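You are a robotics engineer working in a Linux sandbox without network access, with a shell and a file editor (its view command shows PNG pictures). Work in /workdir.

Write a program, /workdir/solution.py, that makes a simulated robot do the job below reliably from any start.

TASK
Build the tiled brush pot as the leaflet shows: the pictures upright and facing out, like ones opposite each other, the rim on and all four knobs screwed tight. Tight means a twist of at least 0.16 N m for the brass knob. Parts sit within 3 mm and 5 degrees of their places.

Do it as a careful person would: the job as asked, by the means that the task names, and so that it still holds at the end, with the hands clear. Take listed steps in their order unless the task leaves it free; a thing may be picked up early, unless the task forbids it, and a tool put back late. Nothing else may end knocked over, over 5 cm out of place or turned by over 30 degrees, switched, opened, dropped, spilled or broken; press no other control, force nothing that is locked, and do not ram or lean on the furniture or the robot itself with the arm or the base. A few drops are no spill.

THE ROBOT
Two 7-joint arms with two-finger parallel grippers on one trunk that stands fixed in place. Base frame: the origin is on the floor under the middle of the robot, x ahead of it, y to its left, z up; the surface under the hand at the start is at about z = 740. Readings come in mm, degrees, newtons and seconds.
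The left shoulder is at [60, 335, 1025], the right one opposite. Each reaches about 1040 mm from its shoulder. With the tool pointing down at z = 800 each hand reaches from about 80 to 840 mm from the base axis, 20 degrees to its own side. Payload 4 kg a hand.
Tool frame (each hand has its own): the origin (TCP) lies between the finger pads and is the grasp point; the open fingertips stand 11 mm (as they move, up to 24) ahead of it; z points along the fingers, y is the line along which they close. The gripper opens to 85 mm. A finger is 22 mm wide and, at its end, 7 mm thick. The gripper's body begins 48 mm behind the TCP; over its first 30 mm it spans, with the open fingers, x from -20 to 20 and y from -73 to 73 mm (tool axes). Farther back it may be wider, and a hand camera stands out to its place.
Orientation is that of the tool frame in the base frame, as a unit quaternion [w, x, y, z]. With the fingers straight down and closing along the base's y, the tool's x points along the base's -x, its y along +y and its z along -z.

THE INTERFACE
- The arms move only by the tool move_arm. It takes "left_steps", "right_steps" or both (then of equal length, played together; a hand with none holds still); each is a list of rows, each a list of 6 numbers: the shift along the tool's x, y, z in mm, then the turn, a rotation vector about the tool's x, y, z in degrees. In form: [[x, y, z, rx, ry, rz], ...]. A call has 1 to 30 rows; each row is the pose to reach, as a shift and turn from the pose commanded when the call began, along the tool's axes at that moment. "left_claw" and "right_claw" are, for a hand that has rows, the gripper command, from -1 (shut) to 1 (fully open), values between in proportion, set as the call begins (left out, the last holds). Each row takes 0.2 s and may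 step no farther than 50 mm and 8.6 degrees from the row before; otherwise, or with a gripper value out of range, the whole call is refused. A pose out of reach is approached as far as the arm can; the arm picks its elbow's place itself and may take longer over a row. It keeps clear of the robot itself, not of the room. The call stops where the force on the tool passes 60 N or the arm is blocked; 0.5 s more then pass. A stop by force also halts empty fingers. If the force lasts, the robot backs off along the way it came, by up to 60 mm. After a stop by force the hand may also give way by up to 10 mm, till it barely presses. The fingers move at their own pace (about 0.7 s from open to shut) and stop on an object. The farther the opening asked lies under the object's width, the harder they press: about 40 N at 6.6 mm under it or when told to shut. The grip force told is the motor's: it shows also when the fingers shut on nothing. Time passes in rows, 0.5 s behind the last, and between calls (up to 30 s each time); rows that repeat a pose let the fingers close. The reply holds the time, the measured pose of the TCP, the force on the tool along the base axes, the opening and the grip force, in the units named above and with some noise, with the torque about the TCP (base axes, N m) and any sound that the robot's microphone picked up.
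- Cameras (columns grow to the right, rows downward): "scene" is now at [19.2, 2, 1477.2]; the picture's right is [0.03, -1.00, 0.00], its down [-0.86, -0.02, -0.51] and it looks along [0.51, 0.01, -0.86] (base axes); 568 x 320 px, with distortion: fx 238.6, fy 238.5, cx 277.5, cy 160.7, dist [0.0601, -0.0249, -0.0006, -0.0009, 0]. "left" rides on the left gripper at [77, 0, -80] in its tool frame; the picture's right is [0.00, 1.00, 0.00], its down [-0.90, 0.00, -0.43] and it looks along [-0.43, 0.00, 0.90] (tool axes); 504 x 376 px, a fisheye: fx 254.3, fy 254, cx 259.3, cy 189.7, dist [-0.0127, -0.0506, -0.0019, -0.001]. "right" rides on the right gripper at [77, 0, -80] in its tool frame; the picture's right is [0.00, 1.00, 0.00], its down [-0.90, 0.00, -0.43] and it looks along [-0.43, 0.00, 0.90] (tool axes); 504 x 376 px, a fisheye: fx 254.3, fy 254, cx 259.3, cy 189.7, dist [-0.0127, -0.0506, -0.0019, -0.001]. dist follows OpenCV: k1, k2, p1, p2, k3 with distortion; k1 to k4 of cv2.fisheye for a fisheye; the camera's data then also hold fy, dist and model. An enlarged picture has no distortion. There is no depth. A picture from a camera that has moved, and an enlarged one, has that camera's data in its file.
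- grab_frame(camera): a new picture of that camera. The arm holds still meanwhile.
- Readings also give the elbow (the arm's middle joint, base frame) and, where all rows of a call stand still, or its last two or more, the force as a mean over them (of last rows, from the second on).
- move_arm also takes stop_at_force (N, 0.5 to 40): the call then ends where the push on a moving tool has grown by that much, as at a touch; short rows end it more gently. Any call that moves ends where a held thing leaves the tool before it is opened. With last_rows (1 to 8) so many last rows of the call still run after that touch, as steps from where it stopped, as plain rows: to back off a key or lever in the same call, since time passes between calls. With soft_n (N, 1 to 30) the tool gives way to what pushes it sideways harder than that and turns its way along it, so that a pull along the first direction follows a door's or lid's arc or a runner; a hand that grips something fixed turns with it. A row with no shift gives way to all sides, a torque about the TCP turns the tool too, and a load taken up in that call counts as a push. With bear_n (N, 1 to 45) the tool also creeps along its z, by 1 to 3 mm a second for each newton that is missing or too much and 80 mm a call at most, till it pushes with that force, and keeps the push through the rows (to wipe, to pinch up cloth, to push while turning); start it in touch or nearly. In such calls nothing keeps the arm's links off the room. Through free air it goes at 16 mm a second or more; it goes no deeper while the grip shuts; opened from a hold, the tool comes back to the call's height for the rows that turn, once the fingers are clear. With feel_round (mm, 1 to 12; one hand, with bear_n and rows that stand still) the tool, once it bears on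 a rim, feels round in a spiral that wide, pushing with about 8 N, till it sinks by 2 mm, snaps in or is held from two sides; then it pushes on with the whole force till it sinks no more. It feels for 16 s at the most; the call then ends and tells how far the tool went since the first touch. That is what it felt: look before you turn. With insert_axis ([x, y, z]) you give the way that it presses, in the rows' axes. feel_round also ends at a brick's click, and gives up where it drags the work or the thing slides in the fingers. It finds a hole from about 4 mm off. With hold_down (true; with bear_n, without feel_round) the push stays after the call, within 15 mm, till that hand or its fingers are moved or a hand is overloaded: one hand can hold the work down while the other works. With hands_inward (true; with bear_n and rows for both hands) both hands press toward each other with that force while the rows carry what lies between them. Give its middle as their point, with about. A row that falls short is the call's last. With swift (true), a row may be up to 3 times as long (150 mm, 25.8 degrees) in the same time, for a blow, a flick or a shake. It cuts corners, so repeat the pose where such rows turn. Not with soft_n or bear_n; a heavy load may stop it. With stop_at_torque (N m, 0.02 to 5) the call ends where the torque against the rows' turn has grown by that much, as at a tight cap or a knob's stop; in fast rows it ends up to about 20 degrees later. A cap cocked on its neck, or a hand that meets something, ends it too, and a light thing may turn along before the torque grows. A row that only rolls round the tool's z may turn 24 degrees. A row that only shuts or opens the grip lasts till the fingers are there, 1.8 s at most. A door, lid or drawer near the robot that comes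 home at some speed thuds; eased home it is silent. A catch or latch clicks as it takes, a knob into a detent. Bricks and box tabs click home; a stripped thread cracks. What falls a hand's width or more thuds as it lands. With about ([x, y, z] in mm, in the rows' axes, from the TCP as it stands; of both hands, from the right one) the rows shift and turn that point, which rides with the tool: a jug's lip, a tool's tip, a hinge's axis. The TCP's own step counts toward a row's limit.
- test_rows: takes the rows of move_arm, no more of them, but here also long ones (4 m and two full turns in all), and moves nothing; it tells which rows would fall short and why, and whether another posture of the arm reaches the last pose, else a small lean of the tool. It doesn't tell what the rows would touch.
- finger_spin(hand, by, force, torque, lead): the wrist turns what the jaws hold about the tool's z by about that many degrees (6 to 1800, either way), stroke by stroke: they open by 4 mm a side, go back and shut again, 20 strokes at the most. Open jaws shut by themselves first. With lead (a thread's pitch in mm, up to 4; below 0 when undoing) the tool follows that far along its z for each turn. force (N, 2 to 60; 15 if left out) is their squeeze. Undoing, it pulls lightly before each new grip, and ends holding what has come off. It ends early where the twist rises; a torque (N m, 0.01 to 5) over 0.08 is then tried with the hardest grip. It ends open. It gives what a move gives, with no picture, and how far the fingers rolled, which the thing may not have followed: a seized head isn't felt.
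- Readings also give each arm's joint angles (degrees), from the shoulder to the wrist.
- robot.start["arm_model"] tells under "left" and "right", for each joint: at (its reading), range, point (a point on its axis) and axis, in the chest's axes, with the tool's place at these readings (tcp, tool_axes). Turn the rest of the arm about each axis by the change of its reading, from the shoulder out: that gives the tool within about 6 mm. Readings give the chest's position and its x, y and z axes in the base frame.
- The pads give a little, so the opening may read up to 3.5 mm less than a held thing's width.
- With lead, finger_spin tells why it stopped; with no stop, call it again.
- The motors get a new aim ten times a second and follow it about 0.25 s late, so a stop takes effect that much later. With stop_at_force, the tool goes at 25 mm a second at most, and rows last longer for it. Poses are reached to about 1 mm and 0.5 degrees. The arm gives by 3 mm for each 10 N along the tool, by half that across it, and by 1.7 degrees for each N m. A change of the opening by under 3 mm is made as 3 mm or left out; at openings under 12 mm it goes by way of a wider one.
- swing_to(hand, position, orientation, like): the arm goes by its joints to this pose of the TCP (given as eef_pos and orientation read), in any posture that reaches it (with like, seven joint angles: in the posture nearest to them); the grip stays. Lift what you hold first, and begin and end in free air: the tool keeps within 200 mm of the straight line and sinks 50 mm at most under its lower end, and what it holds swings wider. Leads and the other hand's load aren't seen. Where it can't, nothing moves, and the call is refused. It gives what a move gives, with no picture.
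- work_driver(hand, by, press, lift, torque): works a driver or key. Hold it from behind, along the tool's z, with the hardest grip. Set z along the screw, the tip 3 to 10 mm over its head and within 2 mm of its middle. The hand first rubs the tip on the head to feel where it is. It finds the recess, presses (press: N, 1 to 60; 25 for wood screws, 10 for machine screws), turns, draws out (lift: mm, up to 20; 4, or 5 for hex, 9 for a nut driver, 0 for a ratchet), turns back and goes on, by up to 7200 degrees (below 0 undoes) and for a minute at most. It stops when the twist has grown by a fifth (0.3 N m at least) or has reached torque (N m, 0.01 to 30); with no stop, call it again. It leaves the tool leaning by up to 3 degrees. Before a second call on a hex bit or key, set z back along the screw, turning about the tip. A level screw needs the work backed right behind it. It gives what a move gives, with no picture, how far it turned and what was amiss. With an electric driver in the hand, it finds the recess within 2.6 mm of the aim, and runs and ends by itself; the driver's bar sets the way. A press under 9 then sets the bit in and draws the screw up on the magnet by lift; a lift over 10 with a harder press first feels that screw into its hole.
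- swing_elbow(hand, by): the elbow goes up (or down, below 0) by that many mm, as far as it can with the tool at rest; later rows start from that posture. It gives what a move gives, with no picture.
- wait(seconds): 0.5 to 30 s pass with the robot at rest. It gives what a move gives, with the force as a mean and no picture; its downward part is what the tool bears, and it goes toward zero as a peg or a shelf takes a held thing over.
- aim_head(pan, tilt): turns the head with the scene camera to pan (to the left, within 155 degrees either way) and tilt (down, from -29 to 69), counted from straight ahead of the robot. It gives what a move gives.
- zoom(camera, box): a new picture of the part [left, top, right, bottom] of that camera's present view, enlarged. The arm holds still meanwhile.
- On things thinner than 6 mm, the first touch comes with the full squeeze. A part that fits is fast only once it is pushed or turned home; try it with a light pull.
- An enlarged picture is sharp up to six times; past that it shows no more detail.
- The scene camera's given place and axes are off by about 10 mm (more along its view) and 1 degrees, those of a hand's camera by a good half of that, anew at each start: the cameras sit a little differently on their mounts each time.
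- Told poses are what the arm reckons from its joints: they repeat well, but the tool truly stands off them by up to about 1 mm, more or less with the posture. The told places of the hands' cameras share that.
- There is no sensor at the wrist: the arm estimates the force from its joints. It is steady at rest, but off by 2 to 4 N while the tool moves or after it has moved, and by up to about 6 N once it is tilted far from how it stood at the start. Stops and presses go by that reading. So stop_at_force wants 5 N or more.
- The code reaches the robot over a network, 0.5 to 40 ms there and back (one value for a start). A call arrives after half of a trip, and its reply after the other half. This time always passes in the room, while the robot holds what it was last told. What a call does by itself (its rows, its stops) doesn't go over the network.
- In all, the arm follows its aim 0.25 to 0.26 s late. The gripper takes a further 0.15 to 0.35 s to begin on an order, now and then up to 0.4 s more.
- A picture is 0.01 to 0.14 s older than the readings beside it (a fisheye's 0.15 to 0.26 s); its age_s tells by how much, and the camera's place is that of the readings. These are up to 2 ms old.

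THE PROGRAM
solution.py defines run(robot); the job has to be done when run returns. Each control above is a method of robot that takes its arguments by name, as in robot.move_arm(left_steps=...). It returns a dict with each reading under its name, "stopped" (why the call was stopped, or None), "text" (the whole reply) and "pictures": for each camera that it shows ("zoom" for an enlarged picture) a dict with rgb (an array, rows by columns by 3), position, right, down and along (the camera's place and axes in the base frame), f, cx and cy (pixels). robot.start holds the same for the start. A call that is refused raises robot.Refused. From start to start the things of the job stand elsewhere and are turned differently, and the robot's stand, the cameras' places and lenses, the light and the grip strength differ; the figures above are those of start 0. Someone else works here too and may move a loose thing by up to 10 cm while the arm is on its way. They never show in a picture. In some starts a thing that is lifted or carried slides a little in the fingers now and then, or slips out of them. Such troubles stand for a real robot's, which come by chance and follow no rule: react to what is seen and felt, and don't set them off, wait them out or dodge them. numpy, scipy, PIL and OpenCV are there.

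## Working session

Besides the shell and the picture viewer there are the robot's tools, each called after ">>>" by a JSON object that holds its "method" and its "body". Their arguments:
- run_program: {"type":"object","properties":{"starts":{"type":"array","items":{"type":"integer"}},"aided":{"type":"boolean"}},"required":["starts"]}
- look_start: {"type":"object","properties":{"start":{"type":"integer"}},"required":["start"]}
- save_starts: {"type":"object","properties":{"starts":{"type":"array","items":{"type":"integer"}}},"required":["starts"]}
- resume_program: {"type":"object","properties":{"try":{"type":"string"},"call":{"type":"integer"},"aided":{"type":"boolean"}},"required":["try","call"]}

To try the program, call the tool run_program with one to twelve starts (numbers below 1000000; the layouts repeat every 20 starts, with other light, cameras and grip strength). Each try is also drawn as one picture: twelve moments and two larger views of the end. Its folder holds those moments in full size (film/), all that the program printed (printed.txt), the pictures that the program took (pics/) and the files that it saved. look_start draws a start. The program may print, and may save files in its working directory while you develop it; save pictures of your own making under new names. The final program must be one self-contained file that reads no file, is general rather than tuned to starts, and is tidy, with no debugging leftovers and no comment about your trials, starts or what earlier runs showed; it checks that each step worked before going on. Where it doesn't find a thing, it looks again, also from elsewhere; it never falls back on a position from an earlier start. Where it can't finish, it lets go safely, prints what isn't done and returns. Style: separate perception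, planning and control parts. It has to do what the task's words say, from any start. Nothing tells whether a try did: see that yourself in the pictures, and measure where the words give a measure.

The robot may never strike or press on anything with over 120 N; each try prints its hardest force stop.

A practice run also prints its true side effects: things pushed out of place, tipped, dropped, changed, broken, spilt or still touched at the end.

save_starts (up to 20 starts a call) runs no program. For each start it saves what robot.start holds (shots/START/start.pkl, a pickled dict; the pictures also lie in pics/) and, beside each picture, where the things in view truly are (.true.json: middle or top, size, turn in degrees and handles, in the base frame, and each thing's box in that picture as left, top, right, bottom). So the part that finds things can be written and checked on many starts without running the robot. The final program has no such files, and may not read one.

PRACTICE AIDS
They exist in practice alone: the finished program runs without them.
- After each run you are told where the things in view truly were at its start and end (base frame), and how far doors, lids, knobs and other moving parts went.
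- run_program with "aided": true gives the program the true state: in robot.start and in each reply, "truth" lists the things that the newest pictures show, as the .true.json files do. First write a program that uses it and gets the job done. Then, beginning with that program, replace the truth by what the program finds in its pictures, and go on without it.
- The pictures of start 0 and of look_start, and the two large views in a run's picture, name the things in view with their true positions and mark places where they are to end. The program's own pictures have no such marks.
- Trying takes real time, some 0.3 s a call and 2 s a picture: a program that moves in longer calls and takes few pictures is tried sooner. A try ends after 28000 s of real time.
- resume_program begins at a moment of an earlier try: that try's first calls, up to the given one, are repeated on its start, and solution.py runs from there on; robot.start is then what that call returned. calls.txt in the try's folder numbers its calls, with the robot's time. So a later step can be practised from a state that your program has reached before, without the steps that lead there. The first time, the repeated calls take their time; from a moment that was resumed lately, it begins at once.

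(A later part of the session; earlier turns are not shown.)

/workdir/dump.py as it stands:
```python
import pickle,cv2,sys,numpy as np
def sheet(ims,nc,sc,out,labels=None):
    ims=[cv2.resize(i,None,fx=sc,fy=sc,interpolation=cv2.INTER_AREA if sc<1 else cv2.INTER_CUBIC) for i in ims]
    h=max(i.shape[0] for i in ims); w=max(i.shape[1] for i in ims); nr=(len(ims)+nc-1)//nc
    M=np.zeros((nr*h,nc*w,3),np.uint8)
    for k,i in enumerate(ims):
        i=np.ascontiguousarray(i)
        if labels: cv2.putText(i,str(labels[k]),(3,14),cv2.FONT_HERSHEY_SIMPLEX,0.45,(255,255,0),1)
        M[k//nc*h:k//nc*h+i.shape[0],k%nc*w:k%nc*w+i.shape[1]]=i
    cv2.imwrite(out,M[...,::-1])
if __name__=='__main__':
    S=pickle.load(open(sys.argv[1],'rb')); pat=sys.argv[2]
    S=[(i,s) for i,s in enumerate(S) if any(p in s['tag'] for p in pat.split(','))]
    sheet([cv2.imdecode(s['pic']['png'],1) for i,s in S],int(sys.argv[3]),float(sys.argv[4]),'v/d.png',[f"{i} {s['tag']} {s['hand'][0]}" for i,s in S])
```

```bash
cd /workdir && cat src/parts.py src/survey.py
```

```text
# ======================================================================================
# Parts: what the kit, its holders and the gripper look like
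# ======================================================================================

PITCH = 45.0  # from the middle of the pot to a rod, along either axis
CORNERS = [(-PITCH, -PITCH), (PITCH, -PITCH), (PITCH, PITCH), (-PITCH, PITCH)]
PLATE_TOP = 16.4
SOCKET_FLOOR = 12.0
ROD_TIP = 139.0
POST_HEIGHT = 105.0
TILE_HEIGHT = 99.0
RIM_HEIGHT = 12.0
RIM_SEAT = SOCKET_FLOOR + POST_HEIGHT
KNOB_SINK = 4.0  # how far a knob drops over a rod before its thread takes
HOLDER_TOP = 12.0
HOLDER_PLACES = (-93.0, -31.0, 31.0, 93.0)


@dataclass
class Shape:
    """Points along a body's edges, to match with pictures, and boxes that fill the body."""
    points: np.ndarray
    tangents: np.ndarray
    faces: np.ndarray  # the normals on both sides of each point
    sharp: np.ndarray  # sharp edges show even where they are not on the outline
    boxes: np.ndarray  # lowest and highest corner of each box

    def skin(self):
        return skin(self.boxes)

    @classmethod
    def build(cls, edges, boxes, spacing, fewest=1):
        rows = []
        for start, end, one, other, sharp in edges:
            start, end = np.array(start, float), np.array(end, float)
            count = max(fewest, round(np.linalg.norm(end - start) / spacing))
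            for share in (np.arange(count) + 0.5) / count:
                rows.append((start + share * (end - start), unit(end - start), (one, other), sharp))
        return cls(*(np.array(column) for column in zip(*rows)), np.array(boxes, float))


@dataclass(eq=False)
class Part:
    kind: str
    pose: np.ndarray
    shape: Shape = None
    picture: str = None

    def __post_init__(self):
        self.shape = self.shape or SHAPES[self.kind]

    def at(self, new_pose):
        return Part(self.kind, new_pose, self.shape, self.picture)

    @property
    def corners(self):
        return transform(self.pose, box_corners(self.shape.boxes).reshape(-1, 3))

    @property
    def skin(self):
        return transform(self.pose, self.shape.skin)

    @property
    def middle(self):
        return (self.corners.min(0) + self.corners.max(0)) / 2


def box(half_x, half_y, bottom, top, x=0.0, y=0.0):
    return [(x - half_x, y - half_y, bottom), (x + half_x, y + half_y, top)]


def box_corners(boxes):
    return np.array([list(itertools.product(*zip(*one))) for one in boxes])


def skin(boxes):
    """Points spread over the faces of boxes, more closely on small ones."""
    points = []
    for low, high in boxes:
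        spacing = np.clip(np.min(high - low) / 2, 6, 24)
        lines = [np.linspace(a, b, int(np.ceil((b - a) / spacing)) + 1) for a, b in zip(low, high)]
        grid = np.array(list(itertools.product(*lines)))
        points.append(grid[np.any((grid == low) | (grid == high), axis=1)])
    return np.concatenate(points)


def rectangle(half_x, half_y, x=0.0, y=0.0):
    return np.array([(-half_x, -half_y), (half_x, -half_y), (half_x, half_y), (-half_x, half_y)]) + (x, y)


def polygon(radius, sides, x=0.0, y=0.0):
    angles = (np.arange(sides) + 0.5) * 2 * np.pi / sides
    return radius * np.c_[np.cos(angles), np.sin(angles)] + (x, y)


def prism_edges(outline, bottom, top):
    """Edges of an upright prism; the outline runs anticlockwise, or clockwise round a hole."""
    following = np.roll(outline, -1, 0)
    sides = unit(following - outline)
    outward = np.c_[sides[:, 1], -sides[:, 0], np.zeros(len(sides))]
    edges = []
    for i, (a, b) in enumerate(zip(outline, following)):
        edges.append(((*a, top), (*b, top), outward[i], UP, True))
        edges.append(((*a, bottom), (*b, bottom), outward[i], -UP, True))
        bend = np.cross(outward[i - 1], outward[i])[2]
        if bend > 0:
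            edges.append(((*a, bottom), (*a, top), outward[i - 1], outward[i], bend > 0.7))
    return edges


def hole_edges(outline, top):
    return [edge for edge in prism_edges(outline[::-1], top - 1, top) if edge[0][2] == top]


def lathe_edges(profile, sides, x=0.0, y=0.0):
    """Edges of a round body, from the radii and heights of its side; only its top ring is sharp."""
    rings = [np.c_[polygon(radius, sides, x, y), np.full(sides, z)] for radius, z in profile]
    normals = [unit(np.cross(np.roll(low, -1, 0) - low, high - low)) for low, high in zip(rings, rings[1:])]
    normals.append(np.tile(UP, (sides, 1)))
    edges = []
    for level, (low, high) in enumerate(zip(rings, rings[1:])):
        for i in range(sides):
            edges.append((low[i], high[i], normals[level][i - 1], normals[level][i], False))
            edges.append((high[i - 1], high[i], normals[level][i - 1], normals[level + 1][i - 1],
                          high is rings[-1] and profile[-1][0] > 1))
    return edges


def base_shape():
    edges = prism_edges(rectangle(64.4, 64.4), 0, PLATE_TOP)
    boxes = [box(64.4, 64.4, 0, PLATE_TOP)]
    for x, y in CORNERS:
        edges += hole_edges(rectangle(12.65, 12.65, x, y), PLATE_TOP)
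        edges += lathe_edges([(2.85, ROD_TIP - depth) for depth in range(11, 0, -2)] + [(2, ROD_TIP)], 20, x, y)
        boxes.append(box(2.1, 2.1, PLATE_TOP, ROD_TIP, x, y))
    return Shape.build(edges, boxes, 4.0)


def post_shape():
    """The grooves are in the +x and +y faces and widen at the top."""
    side, floor = 11.9, 7.0

    def outline(lip):
        return np.array([(-side, -side), (side, -side), (side, -lip), (floor, -lip), (floor, lip), (side, lip),
                         (side, side), (lip, side), (lip, floor), (-lip, floor), (-lip, side), (-side, side)])

    edges = [edge for edge in prism_edges(outline(4.4), 0, POST_HEIGHT) if edge[0][2] == 0]
    edges += [edge for edge in prism_edges(outline(5.4), 0, POST_HEIGHT) if edge[0][2] > 0]
    edges += hole_edges(polygon(3.7, 12), POST_HEIGHT)
    boxes = [[(x0, y0, 0), (x1, y1, POST_HEIGHT)] for x0, y0, x1, y1 in
             [(-side, -side, floor, floor), (-side, -side, side, -5), (-side, -side, -5, side), (5, 5, side, side)]]
    return Shape.build(edges, boxes, 4.0, fewest=3)


def notch_shape():
    """The outline of the +x groove in the top of a post."""
    outline = [(11, -5.4), (7, -5.4), (7, 5.4), (11, 5.4)]
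    edges = [((*a, POST_HEIGHT), (*b, POST_HEIGHT), UP, UP, True) for a, b in zip(outline, outline[1:])]
    return Shape.build(edges, np.zeros((0, 2, 3)), 0.7)


def post_ends_shape():
    """The lips of the grooves at both ends of a post, which tell its top from its foot."""
    edges = []
    for side, (z, inward, lip) in itertools.product((-1, 1), ((0, 1, 4.4), (POST_HEIGHT, -1, 5.5))):
        wall = (0, -side, 0)
        edges.append(((11.9, side * lip, z), (11.9, side * (lip + 4.4) / 2, z + 2 * inward), (1, 0, 0), wall, True))
        edges.append(((7.6, side * lip, z), (11.9, side * lip, z), -inward * UP, wall, True))
    edges += [(*(np.take(vector, (1, 0, 2)) for vector in edge[:4]), True) for edge in edges]
    return Shape.build(edges, post_shape().boxes, 0.4)


def tile_shape():
    """The picture is on the -y face."""
    edges = prism_edges(rectangle(37.25, 3.45), 0.2, TILE_HEIGHT - 0.5)
    return Shape.build(edges, [box(37.25, 3.45, 0, TILE_HEIGHT - 0.5)], 5.0, fewest=12)


def rim_shape():
    edges = prism_edges(rectangle(60, 60), 0, RIM_HEIGHT) + prism_edges(rectangle(35, 35)[::-1], 0, RIM_HEIGHT)
    for x, y in CORNERS:
        edges += hole_edges(polygon(3.8, 12, x, y), RIM_HEIGHT)
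    boxes = [box(60, 12.5, 0, RIM_HEIGHT, y=side) for side in (-47.5, 47.5)]
    boxes += [box(12.5, 60, 0, RIM_HEIGHT, x=side) for side in (-47.5, 47.5)]
    return Shape.build(edges, boxes, 4.0)


def knob_shape():
    """A narrow foot, a twelve-sided collar and a dome."""
    dome = [(10.3, 13.3), (8.5, 16.4), (6.35, 17.9), (3.2, 19.0), (0.3, 19.4)]
    edges = prism_edges(polygon(11.0, 12), 4.15, 13.3) + lathe_edges(dome, 24)
    underside = prism_edges(polygon(7.0, 24), 0, 4.15) + prism_edges(polygon(3.3, 16)[::-1], 0, 1)
    edges += [edge for edge in underside if edge[0][2] == 0]
    boxes = [box(10, 4.3, 4.2, 13.3), box(4.3, 10, 4.2, 13.3), box(7.4, 7.4, 4.2, 14), box(5, 5, 0, 17), box(3, 3, 0, 18.5)]
    return Shape.build(edges, boxes, 1.2)


def plain_shape(half_x, half_y, height, spacing):
    return Shape.build(prism_edges(rectangle(half_x, half_y), 0, height), [box(half_x, half_y, 0, height)], spacing, 2)


def holder_shape(half_width, fixture):
    edges = prism_edges(rectangle(half_width, 125), 0, HOLDER_TOP)
    boxes = [box(half_width, 125, 0, HOLDER_TOP)] + [box(*fixture, y=y) for y in HOLDER_PLACES]
    return Shape.build(edges, boxes, 5.0)


def leaflet_shape():
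    """A tent card that rises at 60 degrees from a foot line along y."""
    levels = np.arange(0, 280, 20)
    return block_shape([box(160 - z / 1.75, 212, z, z + 20, x=157) for z in levels])


def block_shape(boxes):
    """A body that only hides things or stands in the way."""
    return Shape(np.zeros((0, 3)), np.zeros((0, 3)), np.zeros((0, 2, 3)), np.zeros(0, bool), np.array(boxes, float))


SHAPES = {
    'base': base_shape(), 'post': post_shape(), 'tile': tile_shape(), 'rim': rim_shape(), 'knob': knob_shape(),
    'stand': holder_shape(35, (3, 3, HOLDER_TOP, 34)), 'rack': holder_shape(47.5, (30, 10, HOLDER_TOP, 38)),
    'leaflet': leaflet_shape(), 'notch': notch_shape(), 'post ends': post_ends_shape(),
}


def seats(kind, place):
    """The poses, in the frame of the pot's base, in which a part fills one of the four places."""
    quarter = upright(0, 0, 0, 90 * place)
    if kind == 'post':
        return [quarter @ upright(-PITCH, -PITCH, SOCKET_FLOOR)]
    if kind == 'tile':
        return [quarter @ upright(0, -PITCH, PLATE_TOP)]
    if kind == 'rim':
        return [upright(0, 0, RIM_SEAT, yaw) for yaw in range(0, 360, 90)]
    return [quarter @ upright(-PITCH, -PITCH, ROD_TIP - KNOB_SINK, yaw) for yaw in range(0, 360, 30)]


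def seat_of(part, base):
    """The place in the pot that a part fills and its seat there, or None."""
    for place in range(4):
        for seat in seats(part.kind, place):
            distance, angle = difference(base.pose @ seat, part.pose)
            if distance < 3.0 and (tilt_of(part.pose) < 10 if part.kind == 'knob' else angle < 5):
                return place, seat
    return None


def fingertip_reach(opening):
    """How far the fingertips stand ahead of the TCP; each finger swings on a link."""
    return float(np.sqrt(57.5 ** 2 - (opening / 2 - 5.7) ** 2) - 33.2)


@functools.lru_cache(maxsize=None)
def gripper_shape(opening):
    """Fingers, knuckles, body, cameras and wrist, in the tool frame."""
    tip, half = fingertip_reach(opening), opening / 2
    boxes = [box(19, 72, -92, -48), box(39, 42, -150, -92), box(13, 17, -123, -84, x=-40),
             box(30, 18, -130, -76, x=70), box(22, 40, -168, -140, x=58), box(46, 46, -350, -150)]
    for side in (-1, 1):
        boxes.append(box(11, 3.75, tip - 38, tip, y=side * (half + 3.75)))
        boxes.append(box(13, 5, tip - 38, tip - 12, y=side * (half + 12)))
        boxes.append(box(19, 16, -48, tip - 38, y=side * (half + 17)))
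    return block_shape(boxes)


class Solids:
    """The boxes of several parts, in the base frame."""

    def __init__(self, parts):
        rows = [(part.pose[:3, :3], transform(part.pose, one.mean(0)), (one[1] - one[0]) / 2)
                for part in parts for one in part.shape.boxes]
        self.axes = np.reshape([row[0] for row in rows], (-1, 3, 3))
        self.middles, self.halves = (np.reshape([row[k] for row in rows], (-1, 3)) for k in (1, 2))
        self.extents = np.einsum('nij,nj->ni', np.abs(self.axes), self.halves)

    def near(self, points, distance):
        low, high = points.min(0) - distance, points.max(0) + distance
        return np.all((self.middles - self.extents < high) & (self.middles + self.extents > low), axis=1)

    def clearance(self, points, enough=35.0):
        """From the points to the nearest box; below zero inside one."""
        near = self.near(points, enough)
        if not near.any():
            return enough
        points = points[points[:, 2] < (self.middles + self.extents)[near, 2].max() + enough]
        outside = np.abs((points - self.middles[near, None]) @ self.axes[near]) - self.halves[near, None]
        distances = np.linalg.norm(np.maximum(outside, 0), axis=2) + np.minimum(outside.max(2), 0)
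        return min(enough, float(distances.min()))

    def hide(self, points, eye, margin):
        """Whether a box, grown by the margin, lies between each point and the eye."""
        near = self.near(np.r_[points, [eye]], 1.0)
        start = (points - self.middles[near, None]) @ self.axes[near]
        ray = (eye - points) @ self.axes[near]
        ray[np.abs(ray) < 1e-9] = 1e-9
        halves = self.halves[near, None] + margin
        one, other = (-halves - start) / ray, (halves - start) / ray
        enter, leave = np.minimum(one, other).max(2), np.maximum(one, other).min(2)
        return ((enter < leave) & (leave > 0) & (leave < 1)).any(0)


# ======================================================================================
# Perception, 2: finding things on the table
# ======================================================================================

CELL = 2.0
MAP_X, MAP_Y = np.meshgrid(np.arange(200, 940, CELL), np.arange(-700, 700, CELL), indexing='ij')

# A footprint: its half sizes, those of its window, and the turn after which it looks the same
FOOTPRINTS = {
    'base': ((64, 64), None, 90), 'rim': ((60, 60), (35, 35), 90), 'knob': ((7, 7), None, 1),
    'stand': ((35, 125), None, 180), 'rack': ((47.5, 125), None, 180),
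}


class TableMap:
    """The table from above. Only what several views agree on is kept, so tall things do not smear."""

    def __init__(self, views, others=()):
        cells = np.dstack([MAP_X, MAP_Y, np.full(MAP_X.shape, TABLE_Z + 8)])
        warmth, light = zip(*(self.layers(view, cells, others) for view in views))
        self.warmth = self.agreed(warmth)
        self.wood = np.clip((self.warmth - 0.15) / 0.2, 0, 1)
        self.paper = np.clip((self.agreed(light) - 0.1) / 0.2, 0, 1)

    @staticmethod
    def layers(view, cells, others):
        """How much redder and how much lighter than the bare table each cell looks."""
        coarse = cells[::5, ::5]
        shown = view.shows(coarse.reshape(-1, 3), others).reshape(coarse.shape[:2])
        shown = ndimage.binary_erosion(shown, border_value=1).repeat(5, 0).repeat(5, 1)
        colour = np.log(view.sample(cells) + 4)
        warmth, light = colour[..., 0] - colour[..., 2], colour.mean(2)
        middle = shown & (MAP_X > 340) & (MAP_X < 700) & (np.abs(MAP_Y) < 480)
        if not middle.any():
            return np.full(shown.shape, np.inf), np.full(shown.shape, np.inf)
        warmth -= np.percentile(warmth[middle], 35)
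        light -= np.median(light[middle & (np.abs(warmth) < 0.08)])
        return np.where(shown, warmth, np.inf), np.where(shown, light, np.inf)

    @staticmethod
    def agreed(layers):
        """The lower quartile over the views that show a cell."""
        rank = np.isfinite(layers).sum(0) // 4
        values = np.take_along_axis(np.sort(layers, axis=0), rank[None], axis=0)[0]
        return np.where(np.isfinite(values), values, 0).astype(np.float32)

    @staticmethod
    def best_place(layer, pattern, size, yaws):
        """Where a pattern, a function that says what is inside and outside it, fits the layer best."""
        steps = np.arange(-size, size + 1, CELL)
        x, y = np.meshgrid(steps, steps, indexing='ij')
        best = (-np.inf, None)
        for yaw in yaws:
            cos, sin = np.cos(np.radians(yaw)), np.sin(np.radians(yaw))
            inside, outside = pattern(cos * x + sin * y, cos * y - sin * x)
            kernel = (inside / inside.sum() - outside / outside.sum()).astype(np.float32)
            scores = cv2.filter2D(layer, -1, kernel, borderType=cv2.BORDER_CONSTANT)
            cell = np.unravel_index(np.argmax(scores), scores.shape)
            if scores[cell] > best[0]:
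                best = (scores[cell], upright(MAP_X[cell], MAP_Y[cell], TABLE_Z, yaw))
        return best

    def take(self, kind):
        """The best wood-coloured footprint of this kind, if there is one; it is then rubbed out."""
        (half_x, half_y), window, period = FOOTPRINTS[kind]
        gap = 9 if kind == 'knob' else 2

        def pattern(x, y):
            beyond = np.maximum(np.abs(x) - half_x, np.abs(y) - half_y)
            hollow = (np.abs(x) < window[0]) & (np.abs(y) < window[1]) if window else np.zeros(x.shape, bool)
            return (beyond < 0) & ~hollow, ((beyond > gap) & (beyond < gap + 10)) | hollow

        size = 2 * round(np.hypot(half_x + gap + 10, half_y + gap + 10) / 2)
        score, place = self.best_place(self.wood, pattern, size, np.arange(0, period, 3))
        return self.rub_out(Part(kind, place), 5) if score > 0.55 else None

    def take_knobs(self, count):
        knobs = []
        for _ in range(count + 4):
            knob = self.take('knob')
            if knob is None or len(knobs) == count:
                break
            if self.warmth[np.hypot(MAP_X - knob.pose[0, 3], MAP_Y - knob.pose[1, 3]) < 8].mean() > 0.5:
                knobs.append(knob)
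        return knobs

    def take_leaflet(self):
        """The tent card, by the long bright foot that it turns to the robot."""
        def pattern(x, y):
            span = np.abs(y) < 210
            beside = (np.abs(y) > 214) & (np.abs(y) < 240) & (x > 0) & (x < 30)
            return span & (x > 0) & (x < 30), (span & (x < -4) & (x > -24)) | beside

        score, place = self.best_place(np.maximum(self.paper, self.wood), pattern, 244, np.arange(-30, 31, 2))
        return self.rub_out(Part('leaflet', place), 8) if score > 0.5 else None

    def without(self, parts):
        for part in parts:
            self.rub_out(part, 5)
        return self

    def rub_out(self, part, margin):
        low, high = part.shape.boxes[:, 0].min(0) - margin, part.shape.boxes[:, 1].max(0) + margin
        cells = transform(inverse(part.pose), np.dstack([MAP_X, MAP_Y, np.full(MAP_X.shape, TABLE_Z + 8)]))
        covered = np.all((cells > low) & (cells < high), axis=2)
        self.wood[covered] = self.paper[covered] = 0
        return part


def picture_on(tile, views, others):
    """Which picture the views show on the tile's -y face: a red fish, a blue flower or none."""
    x, z = np.meshgrid(np.linspace(-26, 26, 27), np.linspace(48, 84, 19))
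    points = transform(tile.pose, np.dstack([x, np.full(x.shape, -3.6), z]))
    colours = []
    for view in views:
        if unit(view.eye - tile.middle) @ tile.pose[:3, 1] < -0.12:
            colours.append(view.sample(points).reshape(-1, 3)[view.shows(points.reshape(-1, 3), others)])
    if sum(map(len, colours)) < 200:
        return None
    colours = np.log(np.concatenate(colours) + 4)
    red, green, blue = (colours - np.median(colours - colours.mean(1, keepdims=True), axis=0)).T
    fish, flower = np.mean(red - green > 0.22), np.mean(blue - red > 0.22)
    if max(fish, flower) < 0.08:
        return None
    return 'fish' if fish > flower else 'flower'


def turned_to_grooves(post, views, others):
    """The post's pose, turned by quarters so that its grooves lie where the views show notches in its top."""
    sides = [post.pose @ upright(0, 0, 0, yaw) for yaw in range(0, 360, 90)]
    notched = np.array([support([Part('post', side, SHAPES['notch'])], views, others) for side in sides])
    return sides[np.argmax(notched + np.roll(notched, -1))]


def locate(part, view, others, slacks=None):
    """The pose of an upright part near where it is expected, or None."""
    slacks = slacks or ((UNMOVED, ON_TABLE) if part.kind in ('rim', 'knob') else (IN_HOLDER,))
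    slack = slacks[-1]
    seen = match_near_first([part], [view], slacks, others)
    part = part.at(seen.motion @ part.pose)
    turns = {'post': lambda: [turned_to_grooves(part, [view], others)],
             'knob': lambda: [part.pose @ upright(0, 0, 0, yaw) for yaw in (0, -10, 10)]}.get(part.kind, lambda: [part.pose])
    seen, start = max(((match([part.at(start)], [view], (1, 1, *slack[2:]), others), start) for start in turns()),
                      key=lambda pair: pair[0].support)
    return seen.motion @ start if seen.found else None


def identify(expected, view, others):
    """The post or tile that stands at a place in a holder, or None; a tile counts only if its picture shows."""
    found = locate(expected, view, others)
    if found is None:
        return None
    if expected.kind == 'post':
        return expected.at(found)
    for tile in (expected.at(found), expected.at(found @ upright(0, 0, 0, 180))):
        tile.picture = picture_on(tile, [view], others)
        if tile.picture:
            return tile
    return None
```

```bash
cd /workdir && cat src/edges.py
```

```text
# ======================================================================================
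# Perception, 1: matching a part's edges with pictures
# ======================================================================================

# How far a part may be from where it is expected: along x, y, z, then about x, y, z
ON_TABLE = (6.0, 6.0, 0.7, 0.1, 0.1, 4.0)
UNMOVED = (2.0, 2.0, 0.7, 0.1, 0.1, 1.0)
IN_HOLDER = (4.0, 4.0, 1.0, 1.0, 1.0, 4.0)
IN_FINGERS = (1.2, 1.0, 3.0, 0.5, 0.7, 0.7)
SLIPPED = (3.0, 1.0, 7.0, 2.0, 3.0, 1.5)
ON_ROD = (1.5, 1.5, 2.0, 2.0, 2.0, 4.0)
ANY_WAY = (6.0, 6.0, 5.0, 1.0, 1.0, 3.0)

# Brightness and two colour differences; wood and table often differ only in colour
CONTRASTS = np.array([[0.3, 0.5, 0.2], [0.8, 0.0, -0.8], [0.4, -0.8, 0.4]])


@dataclass(eq=False)
class View:
    """An undistorted picture from a hand's camera."""
    image: np.ndarray
    camera: np.ndarray
    focal: float
    centre: np.ndarray
    hand: list  # the gripper and its load

    @property
    def eye(self):
        return self.camera[:3, 3]

    def project(self, points):
        """Pixel positions, and whether they are in the picture."""
        local = transform(inverse(self.camera), points)
        pixels = self.focal * local[..., :2] / np.maximum(local[..., 2:], 1.0) + self.centre
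        size = np.array(self.image.shape[1::-1])
        return pixels, (local[..., 2] > 1) & np.all((pixels > 1) & (pixels < size - 2), axis=-1)

    def sample(self, points, layer=None):
        """Values of the picture, or of a layer of the same size, at a two-dimensional array of points."""
        pixels = self.project(points)[0].astype(np.float32)
        return cv2.remap(self.image if layer is None else layer, pixels[..., 0], pixels[..., 1],
                         cv2.INTER_LINEAR, borderMode=cv2.BORDER_REPLICATE)

    def shows(self, points, others=()):
        return self.project(points)[1] & ~Solids([*self.hand, *others]).hide(points, self.eye, 0.5)


class Lens:
    """A hand's fisheye camera: where it sits on the tool and what it can see."""

    def __init__(self, picture, tool):
        self.mount = inverse(tool) @ self.told_pose(picture)
        self.error = np.eye(4)
        self.focal, self.centre = picture['f'], np.array([picture['cx'], picture['cy']])
        self.distortion = np.array(picture['dist'])
        self.size = np.array(picture['rgb'].shape[1::-1])

    @staticmethod
    def told_pose(picture):
        axes = np.column_stack([picture[name] for name in ('right', 'down', 'along')])
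        return pose(picture['position'], Rotation.from_matrix(axes).as_matrix())

    def pixels(self, tool, points):
        local = transform(inverse(tool @ self.mount @ self.error), points)
        radius = np.linalg.norm(local[:, :2], axis=1, keepdims=True)
        angle = np.minimum(np.arctan2(radius, local[:, 2:]), 1.2)
        angle = angle * (1 + angle ** (2 * np.arange(1, 5)) @ self.distortion[:4, None])
        return self.centre + self.focal * angle * unit(local[:, :2])

    def sees(self, tool, points, others):
        pixels = self.pixels(tool, points)
        inside = np.all((pixels > 5) & (pixels < self.size - 5) & (np.abs(pixels - self.centre) < 190), axis=1)
        return inside & ~Solids(others).hide(points, (tool @ self.mount @ self.error)[:3, 3], 0.5)

    def box_around(self, tool, points, margin):
        """The piece of the picture that holds the points, with a margin in millimetres."""
        around = (points[:, None] + margin * np.r_[np.eye(3), -np.eye(3)]).reshape(-1, 3)
        pixels = np.clip(self.pixels(tool, around), np.maximum(self.centre - 190, 0), np.minimum(self.centre + 190, self.size))
        half = min(max(42, np.ptp(pixels, axis=0).max() / 2), self.size.min() / 2)
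        middle = np.clip((pixels.min(0) + pixels.max(0)) / 2, half, self.size - half)
        return [int(value) for value in np.r_[middle - half, middle + half]]

    def view(self, picture, hand):
        return View(picture['rgb'].astype(np.float32), self.told_pose(picture) @ self.error, picture['f'],
                    np.array([picture['cx'], picture['cy']]), hand)


@dataclass
class Edges:
    """Visible edge points, and the contrast met at a row of offsets across each of them."""
    points: np.ndarray
    normals: np.ndarray
    grain: np.ndarray  # millimetres per pixel
    offsets: np.ndarray
    contrast: np.ndarray

    @property
    def tolerance(self):
        return np.hypot(0.25, 0.8 * self.grain)

    def slopes(self, frame):
        """How far each point moves across its edge for each small shift and turn of the frame."""
        points, normals = transform(inverse(frame), self.points), self.normals @ frame[:3, :3]
        return np.c_[normals, np.radians(np.cross(points, normals))]

    def nearest(self, expected, spread):
        """Offset and contrast of the best edge near the expected offset."""
        c = self.contrast
        peaks = (c[:, 1:-1] >= c[:, :-2]) & (c[:, 1:-1] > c[:, 2:])
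        nearness = np.exp(-0.5 * ((self.offsets[1:-1] - expected[:, None]) / spread[:, None]) ** 2)
        best = np.argmax(peaks * c[:, 1:-1] * nearness, axis=1) + 1
        rows = np.arange(len(c))
        before, at, after = (c[rows, best + k] for k in (-1, 0, 1))
        between = np.clip(0.5 * (before - after) / np.minimum(before - 2 * at + after, -1e-6), -0.5, 0.5)
        return self.offsets[best] + between * (self.offsets[1] - self.offsets[0]), at * peaks[rows, best - 1]

    def support(self, expected):
        """How much more contrast lies at the expected offsets than a little beside them."""
        agreement = []
        for aside in (0.0, -2.5, 2.5):
            aim = expected + aside * self.tolerance
            offsets, contrast = self.nearest(aim, self.tolerance)
            agreement.append(np.mean(contrast * np.exp(-0.5 * ((offsets - aim) / (0.8 * self.tolerance)) ** 2)))
        return float(agreement[0] - np.mean(agreement[1:]))


@dataclass
class Match:
    motion: np.ndarray  # takes the parts from where they were expected to where they are
    support: float  # how clearly the pictures show their edges there, from about 0 to 1
    count: int

    @property
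    def found(self):
        return self.support > 0.25


def visible_edges(parts, view, others):
    points = np.concatenate([transform(part.pose, part.shape.points) for part in parts])
    tangents = np.concatenate([part.shape.tangents @ part.pose[:3, :3].T for part in parts])
    faces = np.concatenate([part.shape.faces @ part.pose[:3, :3].T for part in parts])
    sharp = np.concatenate([part.shape.sharp for part in parts])
    sight = unit(view.eye - points)
    facing = np.einsum('nkj,nj->nk', faces, sight) > 0
    normals = np.cross(tangents, sight)
    keep = np.where(sharp, facing.any(1), facing[:, 0] != facing[:, 1]) & (np.linalg.norm(normals, axis=1) > 0.15)
    keep[keep] = view.shows(points[keep], others) & ~Solids(parts).hide(points[keep], view.eye, -0.4)
    return points[keep], unit(normals[keep]), np.cross(sight, unit(normals))[keep]


def read_edges(parts, views, others, reach):
    offsets = np.linspace(-reach, reach, 81)
    step = offsets[1] - offsets[0]
    rows = []
    for view in views:
        points, normals, tangents = visible_edges(parts, view, others)
        if len(points) == 0:
            continue
        grain = transform(inverse(view.camera), points)[:, 2] / view.focal
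        across = points[:, None] + offsets[:, None] * normals[:, None]
        colours = np.mean([view.sample(across + (k * grain[:, None] * tangents)[:, None]) for k in (-2, 0, 2)], axis=0)
        blur = max(0.8, np.median(grain) / step, 0.1 / step)
        change = ndimage.gaussian_filter1d(colours @ CONTRASTS.T, blur, axis=1, order=1, mode='nearest')
        level = ndimage.gaussian_filter1d(colours.mean(2), 6 * blur, axis=1, mode='nearest')
        strength = np.linalg.norm(change, axis=2) * blur / (level + 25)
        strength = np.maximum(strength - 0.7 * ndimage.gaussian_filter1d(strength, 4 * blur, axis=1, mode='nearest'), 0)
        rows.append((points, normals, grain, strength / (strength + 0.02)))
    if not rows:
        return None
    points, normals, grain, contrast = (np.concatenate(column) for column in zip(*rows))
    return Edges(points, normals, grain, offsets, contrast)


def search_motion(edges, frame, slack, so_far, scales):
    """The motion, within the slack, that lays the edges on the most contrast; searched ever more finely."""
    random = np.random.default_rng(0)
    chosen = random.permutation(len(edges.points))[:400]
    slopes, contrast = edges.slopes(frame)[chosen], edges.contrast[chosen]
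    step = edges.offsets[1] - edges.offsets[0]
    best = np.zeros((1, 6))
    for scale in scales:
        spread = np.linalg.inv(6 * slopes.T @ slopes / len(slopes) / scale ** 2 + np.diag(slack ** -2))
        tries = best[random.integers(len(best), size=2000)] + random.multivariate_normal(np.zeros(6), spread, 2000)
        tries = np.r_[best, tries]
        smooth = ndimage.gaussian_filter1d(contrast, max(0.7, min(1.5, 0.25 * scale) / step), axis=1, mode='constant')
        smooth = np.pad(smooth, ((0, 0), (1, 1)))
        columns = np.clip(np.rint((tries @ slopes.T - edges.offsets[0]) / step).astype(int) + 1, 0, smooth.shape[1] - 1)
        likelihood = np.exp(-0.01 * np.sum(((so_far + tries) / slack) ** 2, axis=1))
        best = tries[np.argsort(-smooth[np.arange(len(slopes)), columns].mean(1) * likelihood)[:30]]
    return best[0]


def refine_motion(edges, frame, slack, so_far):
    """A robust least-squares step onto the nearest edges, and how well it lands on them."""
    slopes, tolerance = edges.slopes(frame), edges.tolerance
    motion = np.zeros(6)
    for spread in (1.5, 1.0, 1.0):
        offsets, contrast = edges.nearest(slopes @ motion, 1.5 * spread * tolerance)
        misfit = (offsets - slopes @ motion) / tolerance
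        weights = contrast / (1 + (misfit / spread) ** 2) ** 2 / tolerance ** 2 * min(1.0, 100 / len(offsets))
        motion = np.linalg.solve(slopes.T @ (weights[:, None] * slopes) + np.diag(slack ** -2),
                                 slopes.T @ (weights * offsets) - so_far / slack ** 2)
    return motion, edges.support(slopes @ motion)


def support(parts, views, others):
    """How clearly the views show the parts' edges just where they are."""
    edges = read_edges(parts, views, others, 3.5)
    return edges.support(np.zeros(len(edges.points))) if edges else 0.0


def match(parts, views, slack, others=(), frame=None):
    """Move the parts as one body, about the frame, till their edges lie on those in the views."""
    slack = np.array(slack, float)
    frame = pose(parts[0].middle, parts[0].pose[:3, :3]) if frame is None else frame
    step, clearness, edges = np.zeros(6), 0.0, None
    for reach, scales in ((2.5 * slack[:3].max() + 2, (30, 3, 1.5, 0.8)), (3.5, (1.2, 0.8, 0.5, 0.25)), (3.5, None)):
        moved = frame @ pose(step[:3], turn(step[3:]))
        edges = read_edges([part.at(moved @ inverse(frame) @ part.pose) for part in parts], views, others, reach)
        if edges is None or len(edges.points) < 15:
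            return Match(np.eye(4), 0.0, 0)
        pivot = pose(moved[:3, 3], frame[:3, :3])
        if scales:
            step = step + search_motion(edges, pivot, slack, step, scales)
        else:
            change, clearness = refine_motion(edges, pivot, slack, step)
            step = step + change
    return Match(frame @ pose(step[:3], turn(step[3:])) @ inverse(frame), clearness, len(edges.points))


def clearest(matches):
    """The first of the matches, unless a later one is clearly better."""
    best = None
    for seen in matches:
        if best is None or seen.support > best.support + 0.06:
            best = seen
    return best


def match_near_first(parts, views, slacks, others=(), frame=None):
    return clearest(match(parts, views, slack, others, frame) for slack in slacks)


def match_held(guesses, view, tool):
    """The motion from the first guess to where the view shows a held part, which may be near any of the guesses."""
    def near(guess, slack):
        seen = match([guess], [view], slack, frame=tool)
        return replace(seen, motion=seen.motion @ guess.pose @ inverse(guesses[0].pose))

    others = [near(guess, SLIPPED) for guess in guesses]
    return clearest([near(guesses[0], IN_FINGERS), max(others, key=lambda seen: seen.support)])


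def camera_error(views, poses):
    """How a camera really sits against its told place, from the poses that it saw of the pot's base."""
    centre = pose(UP * ROD_TIP / 2)

    def misfit(guess):
        error, base = pose(guess[:3], turn(guess[3:6])), upright(*guess[6:]) @ centre
        rows = [guess[:3] / 6, guess[3:6] / 1.0, [(guess[8] - TABLE_Z) / 0.3]]
        for view, seen in zip(views, poses):
            off = inverse(base) @ view.camera @ error @ inverse(view.camera) @ seen @ centre
            rows += [off[:3, 3] / 0.5, turn_vector(off) / 0.15]
        return np.concatenate(rows)

    start = np.r_[np.zeros(6), poses[0][:2, 3], TABLE_Z, yaw_of(poses[0])]
    result = least_squares(misfit, start, loss='soft_l1')
    return pose(result.x[:3], turn(result.x[3:6])), upright(*result.x[6:]), float(np.sqrt(np.mean(result.fun ** 2)))


def calibration(views, base, others):
    """A camera's error and the true pose of the base, from views all round it; None if they do not agree.

    What the first views tell of the error helps to find the base in the others.
    """
    error, misfit, poses = np.eye(4), np.inf, {}
    for view in views + views:
        corrected = replace(view, camera=view.camera @ error)
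        seen = match([base], [corrected], ANY_WAY, others)
        poses.pop(view, None)
        if seen.found:
            poses[view] = view.camera @ inverse(corrected.camera) @ seen.motion @ base.pose
            error, base_pose, misfit = camera_error(list(poses), list(poses.values()))
            base = base.at(base_pose)
    return (error, base.pose) if len(poses) >= len(views) - 1 and misfit < 1.5 else None
```

```bash
cd /workdir && ls runs/024_start37 && grep -n "" runs/024_start37/log.txt | sed -n 1,200p | cut -c1-260 | grep -n -B12 -A6 "steps farther" | head -60; tail -30 runs/024_start37/log.txt | cut -c1-240; cat t8.py; cat dev.py; cat ed.py
```

```text
calls.txt
film
film.png
log.txt
pics
printed.txt
solution.py
25-25:[32|48]   fit#3 calibration basex1 v11x1 s0.51 n373 d[-0.7  0.8 -0.3] r[0.2 0.2 0.1] vs truth [0.1 1.5 0.2] yaw 90.1
26-26:[32|48]   fit#4 calibration basex1 v12x1 s0.51 n438 d[-0.6  0.2 -0.6] r[ 0.2  0.2 -0.1] vs truth [-0.   1.1 -0. ] yaw 89.9
27-27:[32|48]   fit#5 calibration basex1 v8x1 s0.54 n373 d[-0.1 -0.3  0.1] r[-0.   0.1  0. ] vs truth [0.4 0.5 0.6] yaw 90.1
28-28:[32|48]   fit#6 calibration basex1 v9x1 s0.47 n401 d[ 0.1 -0.1  0. ] r[0.1 0.1 0. ] vs truth [0.7 0.7 0.6] yaw 90.1
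29-29:[32|48]   fit#7 calibration basex1 v10x1 s0.44 n413 d[0.3 0.2 0.5] r[ 0.1 -0.   0. ] vs truth [0.9 1.  1. ] yaw 90.1
30-30:[32|48]   fit#8 calibration basex1 v11x1 s0.51 n373 d[-0.3  0.6 -0.2] r[0.2 0.1 0.1] vs truth [0.4 1.5 0.3] yaw 90.2
31-31:[32|48]   fit#9 calibration basex1 v12x1 s0.52 n438 d[-0.4  0.2 -0.4] r[ 0.1  0.2 -0. ] vs truth [0.2 1.  0.1] yaw 90.1
32-32:[32|48] < calibrate 
33-33:[32|48] > calibrate 
34-34:[33|51]       move_a r 5 {} [ 564.4  -68.3 1085. ] F [ 0.4  0.8 -0.9] w 85.3 g 0.0 j [  46   33   45   61  -31   87 -123] Mz -0.21  
35-35:[34|55]       move_a r 16 {} [ 492.2 -304.9 1084.3] F [-0.6  2.2 -0.1] w 85.3 g 0.0 j [18 21 24 75 -8 90  2] Mz -0.04  
36-36:[35|59]       move_a r 16 {} [ 420.1 -540.5 1086.1] F [-0.8  0.8  0.2] w 85.3 g 0.0 j [-17  14  17  83  -4  83 144] Mz 0.0  
37:37:[35|59] PRINT Looking again: move_arm was refused: row 15 steps farther than a row can; nothing moved.
38-38:[35|59] > take_stock 
39-39:[36|61]       move_a l 8 {} [ 442.7  424.1 1084.6] F [ 1.5  2.4 -0.5] w 85.3 g 0.0 j [-30  12 -20  86   4  82 156] Mz -0.03  
40-40:[38|63]       move_a l 8 {} [ 611.7  373.6 1084.3] F [ 1.   0.1 -0.6] w 85.3 g 0.0 j [-14  36 -22  50  12  95 153] Mz 0.13  
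41-41:[40|66]       move_a l 10 {} [ 592.4  104.3 1084.9] F [-0.9  0.2 -0.8] w 85.3 g 0.0 j [ 13  41 -27  41  18  99 151] Mz -0.06  
42-42:[42|67]       move_a l 7 {} [ 432.5  105.  1085. ] F [ 0.3  0.7 -0.4] w 85.3 g 0.0 j [  7  20 -34  78  11  85 150] Mz -0.03  
43-43:[44|71]       move_a l 13 {} [ 421.   539.  1084.3] F [ 0.6  2.3 -1.2] w 85.3 g 0.0 j [-34  14  -5  82   1  83 139] Mz 0.06  
[517|976]       move_a l 10 {} [ 407.1  364.5 1085.4] F [ 0.2 -1.  -0.8] w 48.1 g 0.0 j [-34   7 -32  93   4  81 156] Mz -0.08  
[519|979]       move_a l 8 {} [ 577.9  314.3 1084.3] F [-1.3  0.5 -0.8] w 48.1 g 0.0 j [-14  32 -33  59  16  91 149] Mz -0.13  
[521|981]       move_a l 10 {} [ 557.7   43.7 1084.8] F [ 0.4 -1.5  0.1] w 48.1 g 0.0 j [ 17  42 -36  42  24 100 148] Mz 0.12  
[523|983]       move_a l 7 {} [ 397.4   45.2 1084. ] F [-0.5  1.   0.3] w 48.1 g 0.0 j [ 11  23 -45  77  16  86 145] Mz -0.06  
[524|983]   fit#477 match_near_first/follow_pot basex11 v109x8 s0.35 n4618 d[ 1.8 -0.8  0.5] r[0. 0. 1.] 
[524|983]   fit#478 match_near_first/follow_pot basex11 v109x8 s0.36 n4619 d[ 1.7 -0.8  0.5] r[0.  0.  1.5] 
[524|983]   fit#479 follow_pot basex1 v109x8 s0.36 n1467 d[-0.5  0.1  0.1] r[ 0.  -0.   0.2] 
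[524|983]   fit#480 find_fixtures standx1 v109x8 s0.62 n1062 d[ 0.1  0.2 -0.2] r[ 0.  -0.  -0.1] 
[524|983]   fit#481 find_fixtures rackx1 v109x8 s0.50 n1103 d[-1.2  0.2  0.1] r[0.  0.  0.1] 
[524|983]   fit#482 take_stock standx1 v109x8 s0.62 n1061 d[ 0.1  0.2 -0.2] r[ 0.  -0.  -0.1] 
[524|983]   fit#483 take_stock rackx1 v109x8 s0.50 n1103 d[-1.2  0.2  0. ] r[ 0.  -0.   0.1] 
[524|983]   fit#484 take_stock knobx1 v109x8 s0.57 n579 d[ 0.6 -0.4  0.3] r[ 0.1  0.  -0. ] 
[524|983]   fit#485 take_stock knobx1 v109x8 s0.63 n366 d[-0.2 -0.9  0.3] r[ 0.2  0.  -0. ] 
[524|983] > inspect 
[524|983] < inspect 
[524|983] > inspect 
[524|983] < inspect 
[524|983] > search ('post', 0)
[524|983] < search 
[524|983] > search ('tile', 0)
[524|983] < search 
[524|983] > search ('rim', 0)
[524|983] < search 
[524|983] > search ('knob', 1)
[524|983]   fit#486 still_there knobx1 v109x8 s0.08 n289 d[3.9 3.9 4.6] r[-0.1 -1.2 -0.6] 
[524|983]   fit#487 still_there knobx1 v109x8 s0.03 n641 d[-0.2  4.5  2.3] r[-0.2 -0.  -0. ] 
[524|983]   fit#488 still_there knobx1 v109x8 s0.03 n648 d[ 0.1 -4.   0.5] r[ 0.1  0.  -0. ] 
[524|983]   fit#489 <genexpr> knobx1 v109x8 s0.19 n428 d[ 4.7  1.3 -3.3] r[ 0.6  0.6 -0.1] 
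[524|983]   fit#490 <genexpr> knobx1 v109x8 s0.20 n505 d[-0.4  8.4 -4. ] r[ 1.1  0.2 -0. ] 
[524|983]   fit#491 <genexpr> knobx1 v109x8 s0.07 n459 d[ 5.6  6.3 -4.1] r[0.3 0.5 0.2] 
from dev import *
def layout(s):
    th={}
    for c in ['scene','left','right']:
        for t in json.load(open(f'shots/{s}/pics/000_{c}.true.json'))['things']: th[(t['name'],tuple(t['centre']))]=t
    return truth_parts(th.values())
for s in range(20):
    P=layout(s); base=[p for p in P if p.kind=='base'][0]; busy='left'; out=[]; t=time.time()
    for kind in('post','tile','rim','knob'):
        places=[0] if kind=='rim' else list(range(4))
        while places:
            parts=[p for p in P if p.kind==kind and not getattr(p,'done',0)]
            if not parts: out.append('none'); break
            plans=[plan_transfer(parts,pl,base,P,busy) for pl in places]
            c,tr=max(plans,key=lambda p:p[0])
            if tr is None: out.append(f'{kind}:FAIL'); break
            places.remove(tr.place); tr.part.pose=base.pose@tr.seat; tr.part.done=1; busy=tr.hand
            out.append(f"{kind[0]}{tr.hand[0].upper()}{round(tilt_of(tr.grasp@pose(rotation=POINT_DOWN)))}:{c:.1f}")
    print(s,*out,round(time.time()-t))
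import pickle,sys,time,json,os
for m in ('geometry','parts','edges','survey','strays','planning','regrip'):
    if os.path.exists(f'/workdir/src/{m}.py'): exec(compile(open(f'/workdir/src/{m}.py').read(),m,'exec'))
from dump import sheet
np.set_printoptions(precision=2,suppress=True,linewidth=160)
def mkview(s,err=np.eye(4)):
    p=s['pic']; R=np.c_[p['right'],p['down'],p['along']]; U,_,V=np.linalg.svd(R)
    return View(cv2.imdecode(p['png'],1).astype(np.float32),pose(p['position'],U@V)@err,p['f'],np.array([p['cx'],p['cy']]),[Part('gripper',s['tool'],gripper_shape(s['width']))])
KIND={'pot base':'base','grooved post':'post','tall fish tile':'tile','tall flower tile':'tile','square rim':'rim','brass knob':'knob','peg stand':'stand','tile rack':'rack'}
def truth_parts(tr): return [Part(KIND[t['name']],upright(*t['centre'][:2],t['foot_top_z'][0],t['yaw'])) for t in tr if t['name'] in KIND]
def overlay(view,parts,others=(),sc=1):
    im=np.ascontiguousarray(cv2.resize(np.clip(view.image,0,255).astype(np.uint8),None,fx=sc,fy=sc,interpolation=cv2.INTER_CUBIC))
    e=read_edges(parts,[view],others,3.0)
    if e is None: return im
    tol=np.hypot(.25,.8*e.grain); o,c=e.nearest(np.zeros(len(tol)),1.5*tol); ok=(abs(o)<1.5*tol)&(c>.2)
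    for u,k in zip((view.project(e.points)[0]+.5)*sc-.5,ok): cv2.circle(im,(int(u[0]*16),int(u[1]*16)),18,(0,255,0) if k else (255,0,255),-1,cv2.LINE_AA,4)
    return im
def moved(parts,m): return [p.at(m.motion@p.pose) for p in parts]
def load(s): return pickle.load(open(f'/workdir/runs/009_start{s}/shots.pkl','rb'))
def dbg(run):
    import glob
    return pickle.load(open(glob.glob(f'/workdir/runs/{run}/dbg.pkl')[0],'rb'))
def dview(D,i):
    s=D['views'][i]
    return View(cv2.imdecode(s['png'],1).astype(np.float32),s['camera'],s['focal'],s['centre'],[Part('gripper',s['tool'],gripper_shape(round(s['width'])))]+[Part(*l) for l in s['load']])
def dfit(D,k):
    f=D['fits'][k]; return [Part(*p) for p in f['parts']],[dview(D,i) for i in f['views']],f['slack'],[Part(*p) for p in f['others']],f['frame']
def sub(path, old, new, count=1):
    s=open(path).read(); assert old in s, (path, old[:70]); open(path,'w').write(s.replace(old,new,count))
def between(path, start, end, new):
    s=open(path).read(); a=s.index(start); b=s.index(end,a) if end else len(s); open(path,'w').write(s[:a]+new+s[b:])
```

```bash
cd /workdir && sed -n 1,24p runs/024_start37/log.txt | cut -c1-200; sed -n 30,40p runs/024_start37/calls.txt | cut -c1-600; cat runs/024_start37/printed.txt | tail -20; ls runs/024_start37/pics | tail -20
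```

```text
[0|0] > take_stock 
[1|1]       move_a r 1 {} [ 458.8 -291.8 1084.8] F [-0.1  0.  -1.4] w 85.3 g 0.0 j [-42  30 -79  83  29  90 144] Mz 0.13  
[2|4]       move_a r 11 {} [ 419.5 -540.  1085.4] F [-0.4  2.4  0. ] w 85.3 g 0.0 j [-70  25 -63  80  22  87 119] Mz 0.01  
[3|7]       swing_ r 0 {} [ 419.7 -540.  1085.1] F [-0.5  1.6  0.3] w 85.3 g 0.0 j [-36  14  -8  82   1  83 138] Mz 0.0  
[4|8]       move_a l 1 {} [ 441.   129.2 1085.7] F [-1.8  0.3  0. ] w 85.3 g 0.0 j [ -1  21 -43  78  14  85 139] Mz 0.03  
[5|10]       move_a l 9 {} [ 450.2  379.6 1084.2] F [-0.9  0.5 -0.8] w 85.3 g 0.0 j [-31  13 -31  86   7  82 153] Mz 0.01  
[7|12]       move_a l 8 {} [ 619.7  330.7 1084.9] F [-0.8  0.6 -2. ] w 85.3 g 0.0 j [-12  38 -30  47  18  97 150] Mz -0.06  
[9|15]       move_a l 10 {} [ 600.    60.2 1085.2] F [-1.1  0.3  0. ] w 85.3 g 0.0 j [ 18  47 -32  30  24 105 152] Mz 0.07  
[11|17]       move_a l 7 {} [ 439.8   60.9 1084.4] F [ 1.6  0.7 -0.1] w 85.3 g 0.0 j [ 11  25 -40  72  16  87 146] Mz 0.03  
[13|20]       move_a l 13 {} [ 420.2  540.5 1085.7] F [-0.8  1.3 -2.1] w 85.3 g 0.0 j [-38  14 -10  82   2  83 138] Mz -0.04  
[14|22]       move_a r 9 {} [ 450.5 -380.3 1084.4] F [1.2 0.1 0.8] w 85.3 g 0.0 j [-24  12 -21  86   4  82 155] Mz -0.08  
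[16|24]       move_a r 8 {} [ 620.7 -329.7 1084.9] F [-0.1 -0.6  0. ] w 85.3 g 0.0 j [ -8  37 -21  47  13  96 153] Mz 0.02  
[18|27]       move_a r 10 {} [ 598.   -60.3 1084.6] F [ 2.  -0.4 -0.2] w 85.3 g 0.0 j [ 19  45 -26  33  19 102 153] Mz -0.06  
[20|29]       move_a r 7 {} [ 440.4  -60.1 1085.6] F [-1.1 -1.4 -0.9] w 85.3 g 0.0 j [ 15  24 -33  71  13  87 149] Mz 0.05  
[21|29] > calibrate 
[22|33]       move_a r 5 {} [ 590.9  -43.3 1085.5] F [-0.9 -0.7  1.3] w 85.3 g 0.0 j [ 21  47 -27  30  20 104 154] Mz 0.14  
[23|35]       move_a r 9 {} [591.1 -43.5 945. ] F [0.  1.3 1.4] w 85.3 g 0.0 j [ 17  47 -25  57  19  79 149] Mz 0.15  
[25|38]       move_a r 14 {} [568.  -22.5 945.3] F [0.3 1.4 0.5] w 85.3 g 0.0 j [27 43 -9 60  6 75 74] Mz -0.02  
[27|42]       move_a r 15 {} [596.1 -34.9 945. ] F [-1.1  1.2 -1.1] w 85.3 g 0.0 j [34 32  8 85 -7 43  6] Mz -0.35  
[29|46]       move_a r 15 {} [573.4 -42.1 944.7] F [ 1.5 -0.5  0.5] w 85.3 g 0.0 j [ 43  44  30  62 -21  78 -66] Mz 0.06  
[31|48]       move_a r 12 {} [565.5 -68.  945.4] F [-1.2  0.3 -0.4] w 85.3 g 0.0 j [  48   38   43   79  -36   67 -115] Mz -0.22  
[32|48]   fit#0 calibration basex1 v8x1 s0.54 n373 d[-3.4 -5.1  9.3] r[ 0.2  0.2 -0.1] vs truth [-3.4  2.9  9.8] yaw 89.9
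[32|48]   fit#1 calibration basex1 v9x1 s0.47 n401 d[2.7 0.1 0. ] r[0.  0.1 0. ] vs truth [1.8 2.3 0.5] yaw 89.9
[32|48]   fit#2 calibration basex1 v10x1 s0.44 n413 d[-0.1  0.9  0.4] r[ 0.1  0.  -0. ] vs truth [0.4 1.4 1. ] yaw 89.8
30 45.5 s zoom
31 48.5 s move_arm
32 48.5 s zoom
33 51.3 s move_arm
34 55.0 s move_arm
35 58.7 s move_arm
36 60.9 s move_arm
37 60.9 s zoom
38 63.0 s move_arm
39 63.0 s zoom
40 65.5 s move_arm
[35|59] Looking again: move_arm was refused: row 15 steps farther than a row can; nothing moved.
[506|958] Looking again: the knob slipped out of the fingers.
553_zoom.json
553_zoom.png
558_zoom.json
558_zoom.png
563_zoom.json
563_zoom.png
565_zoom.json
565_zoom.png
567_zoom.json
567_zoom.png
569_zoom.json
569_zoom.png
573_zoom.json
573_zoom.png
575_zoom.json
575_zoom.png
577_zoom.json
577_zoom.png
579_zoom.json
579_zoom.png
```

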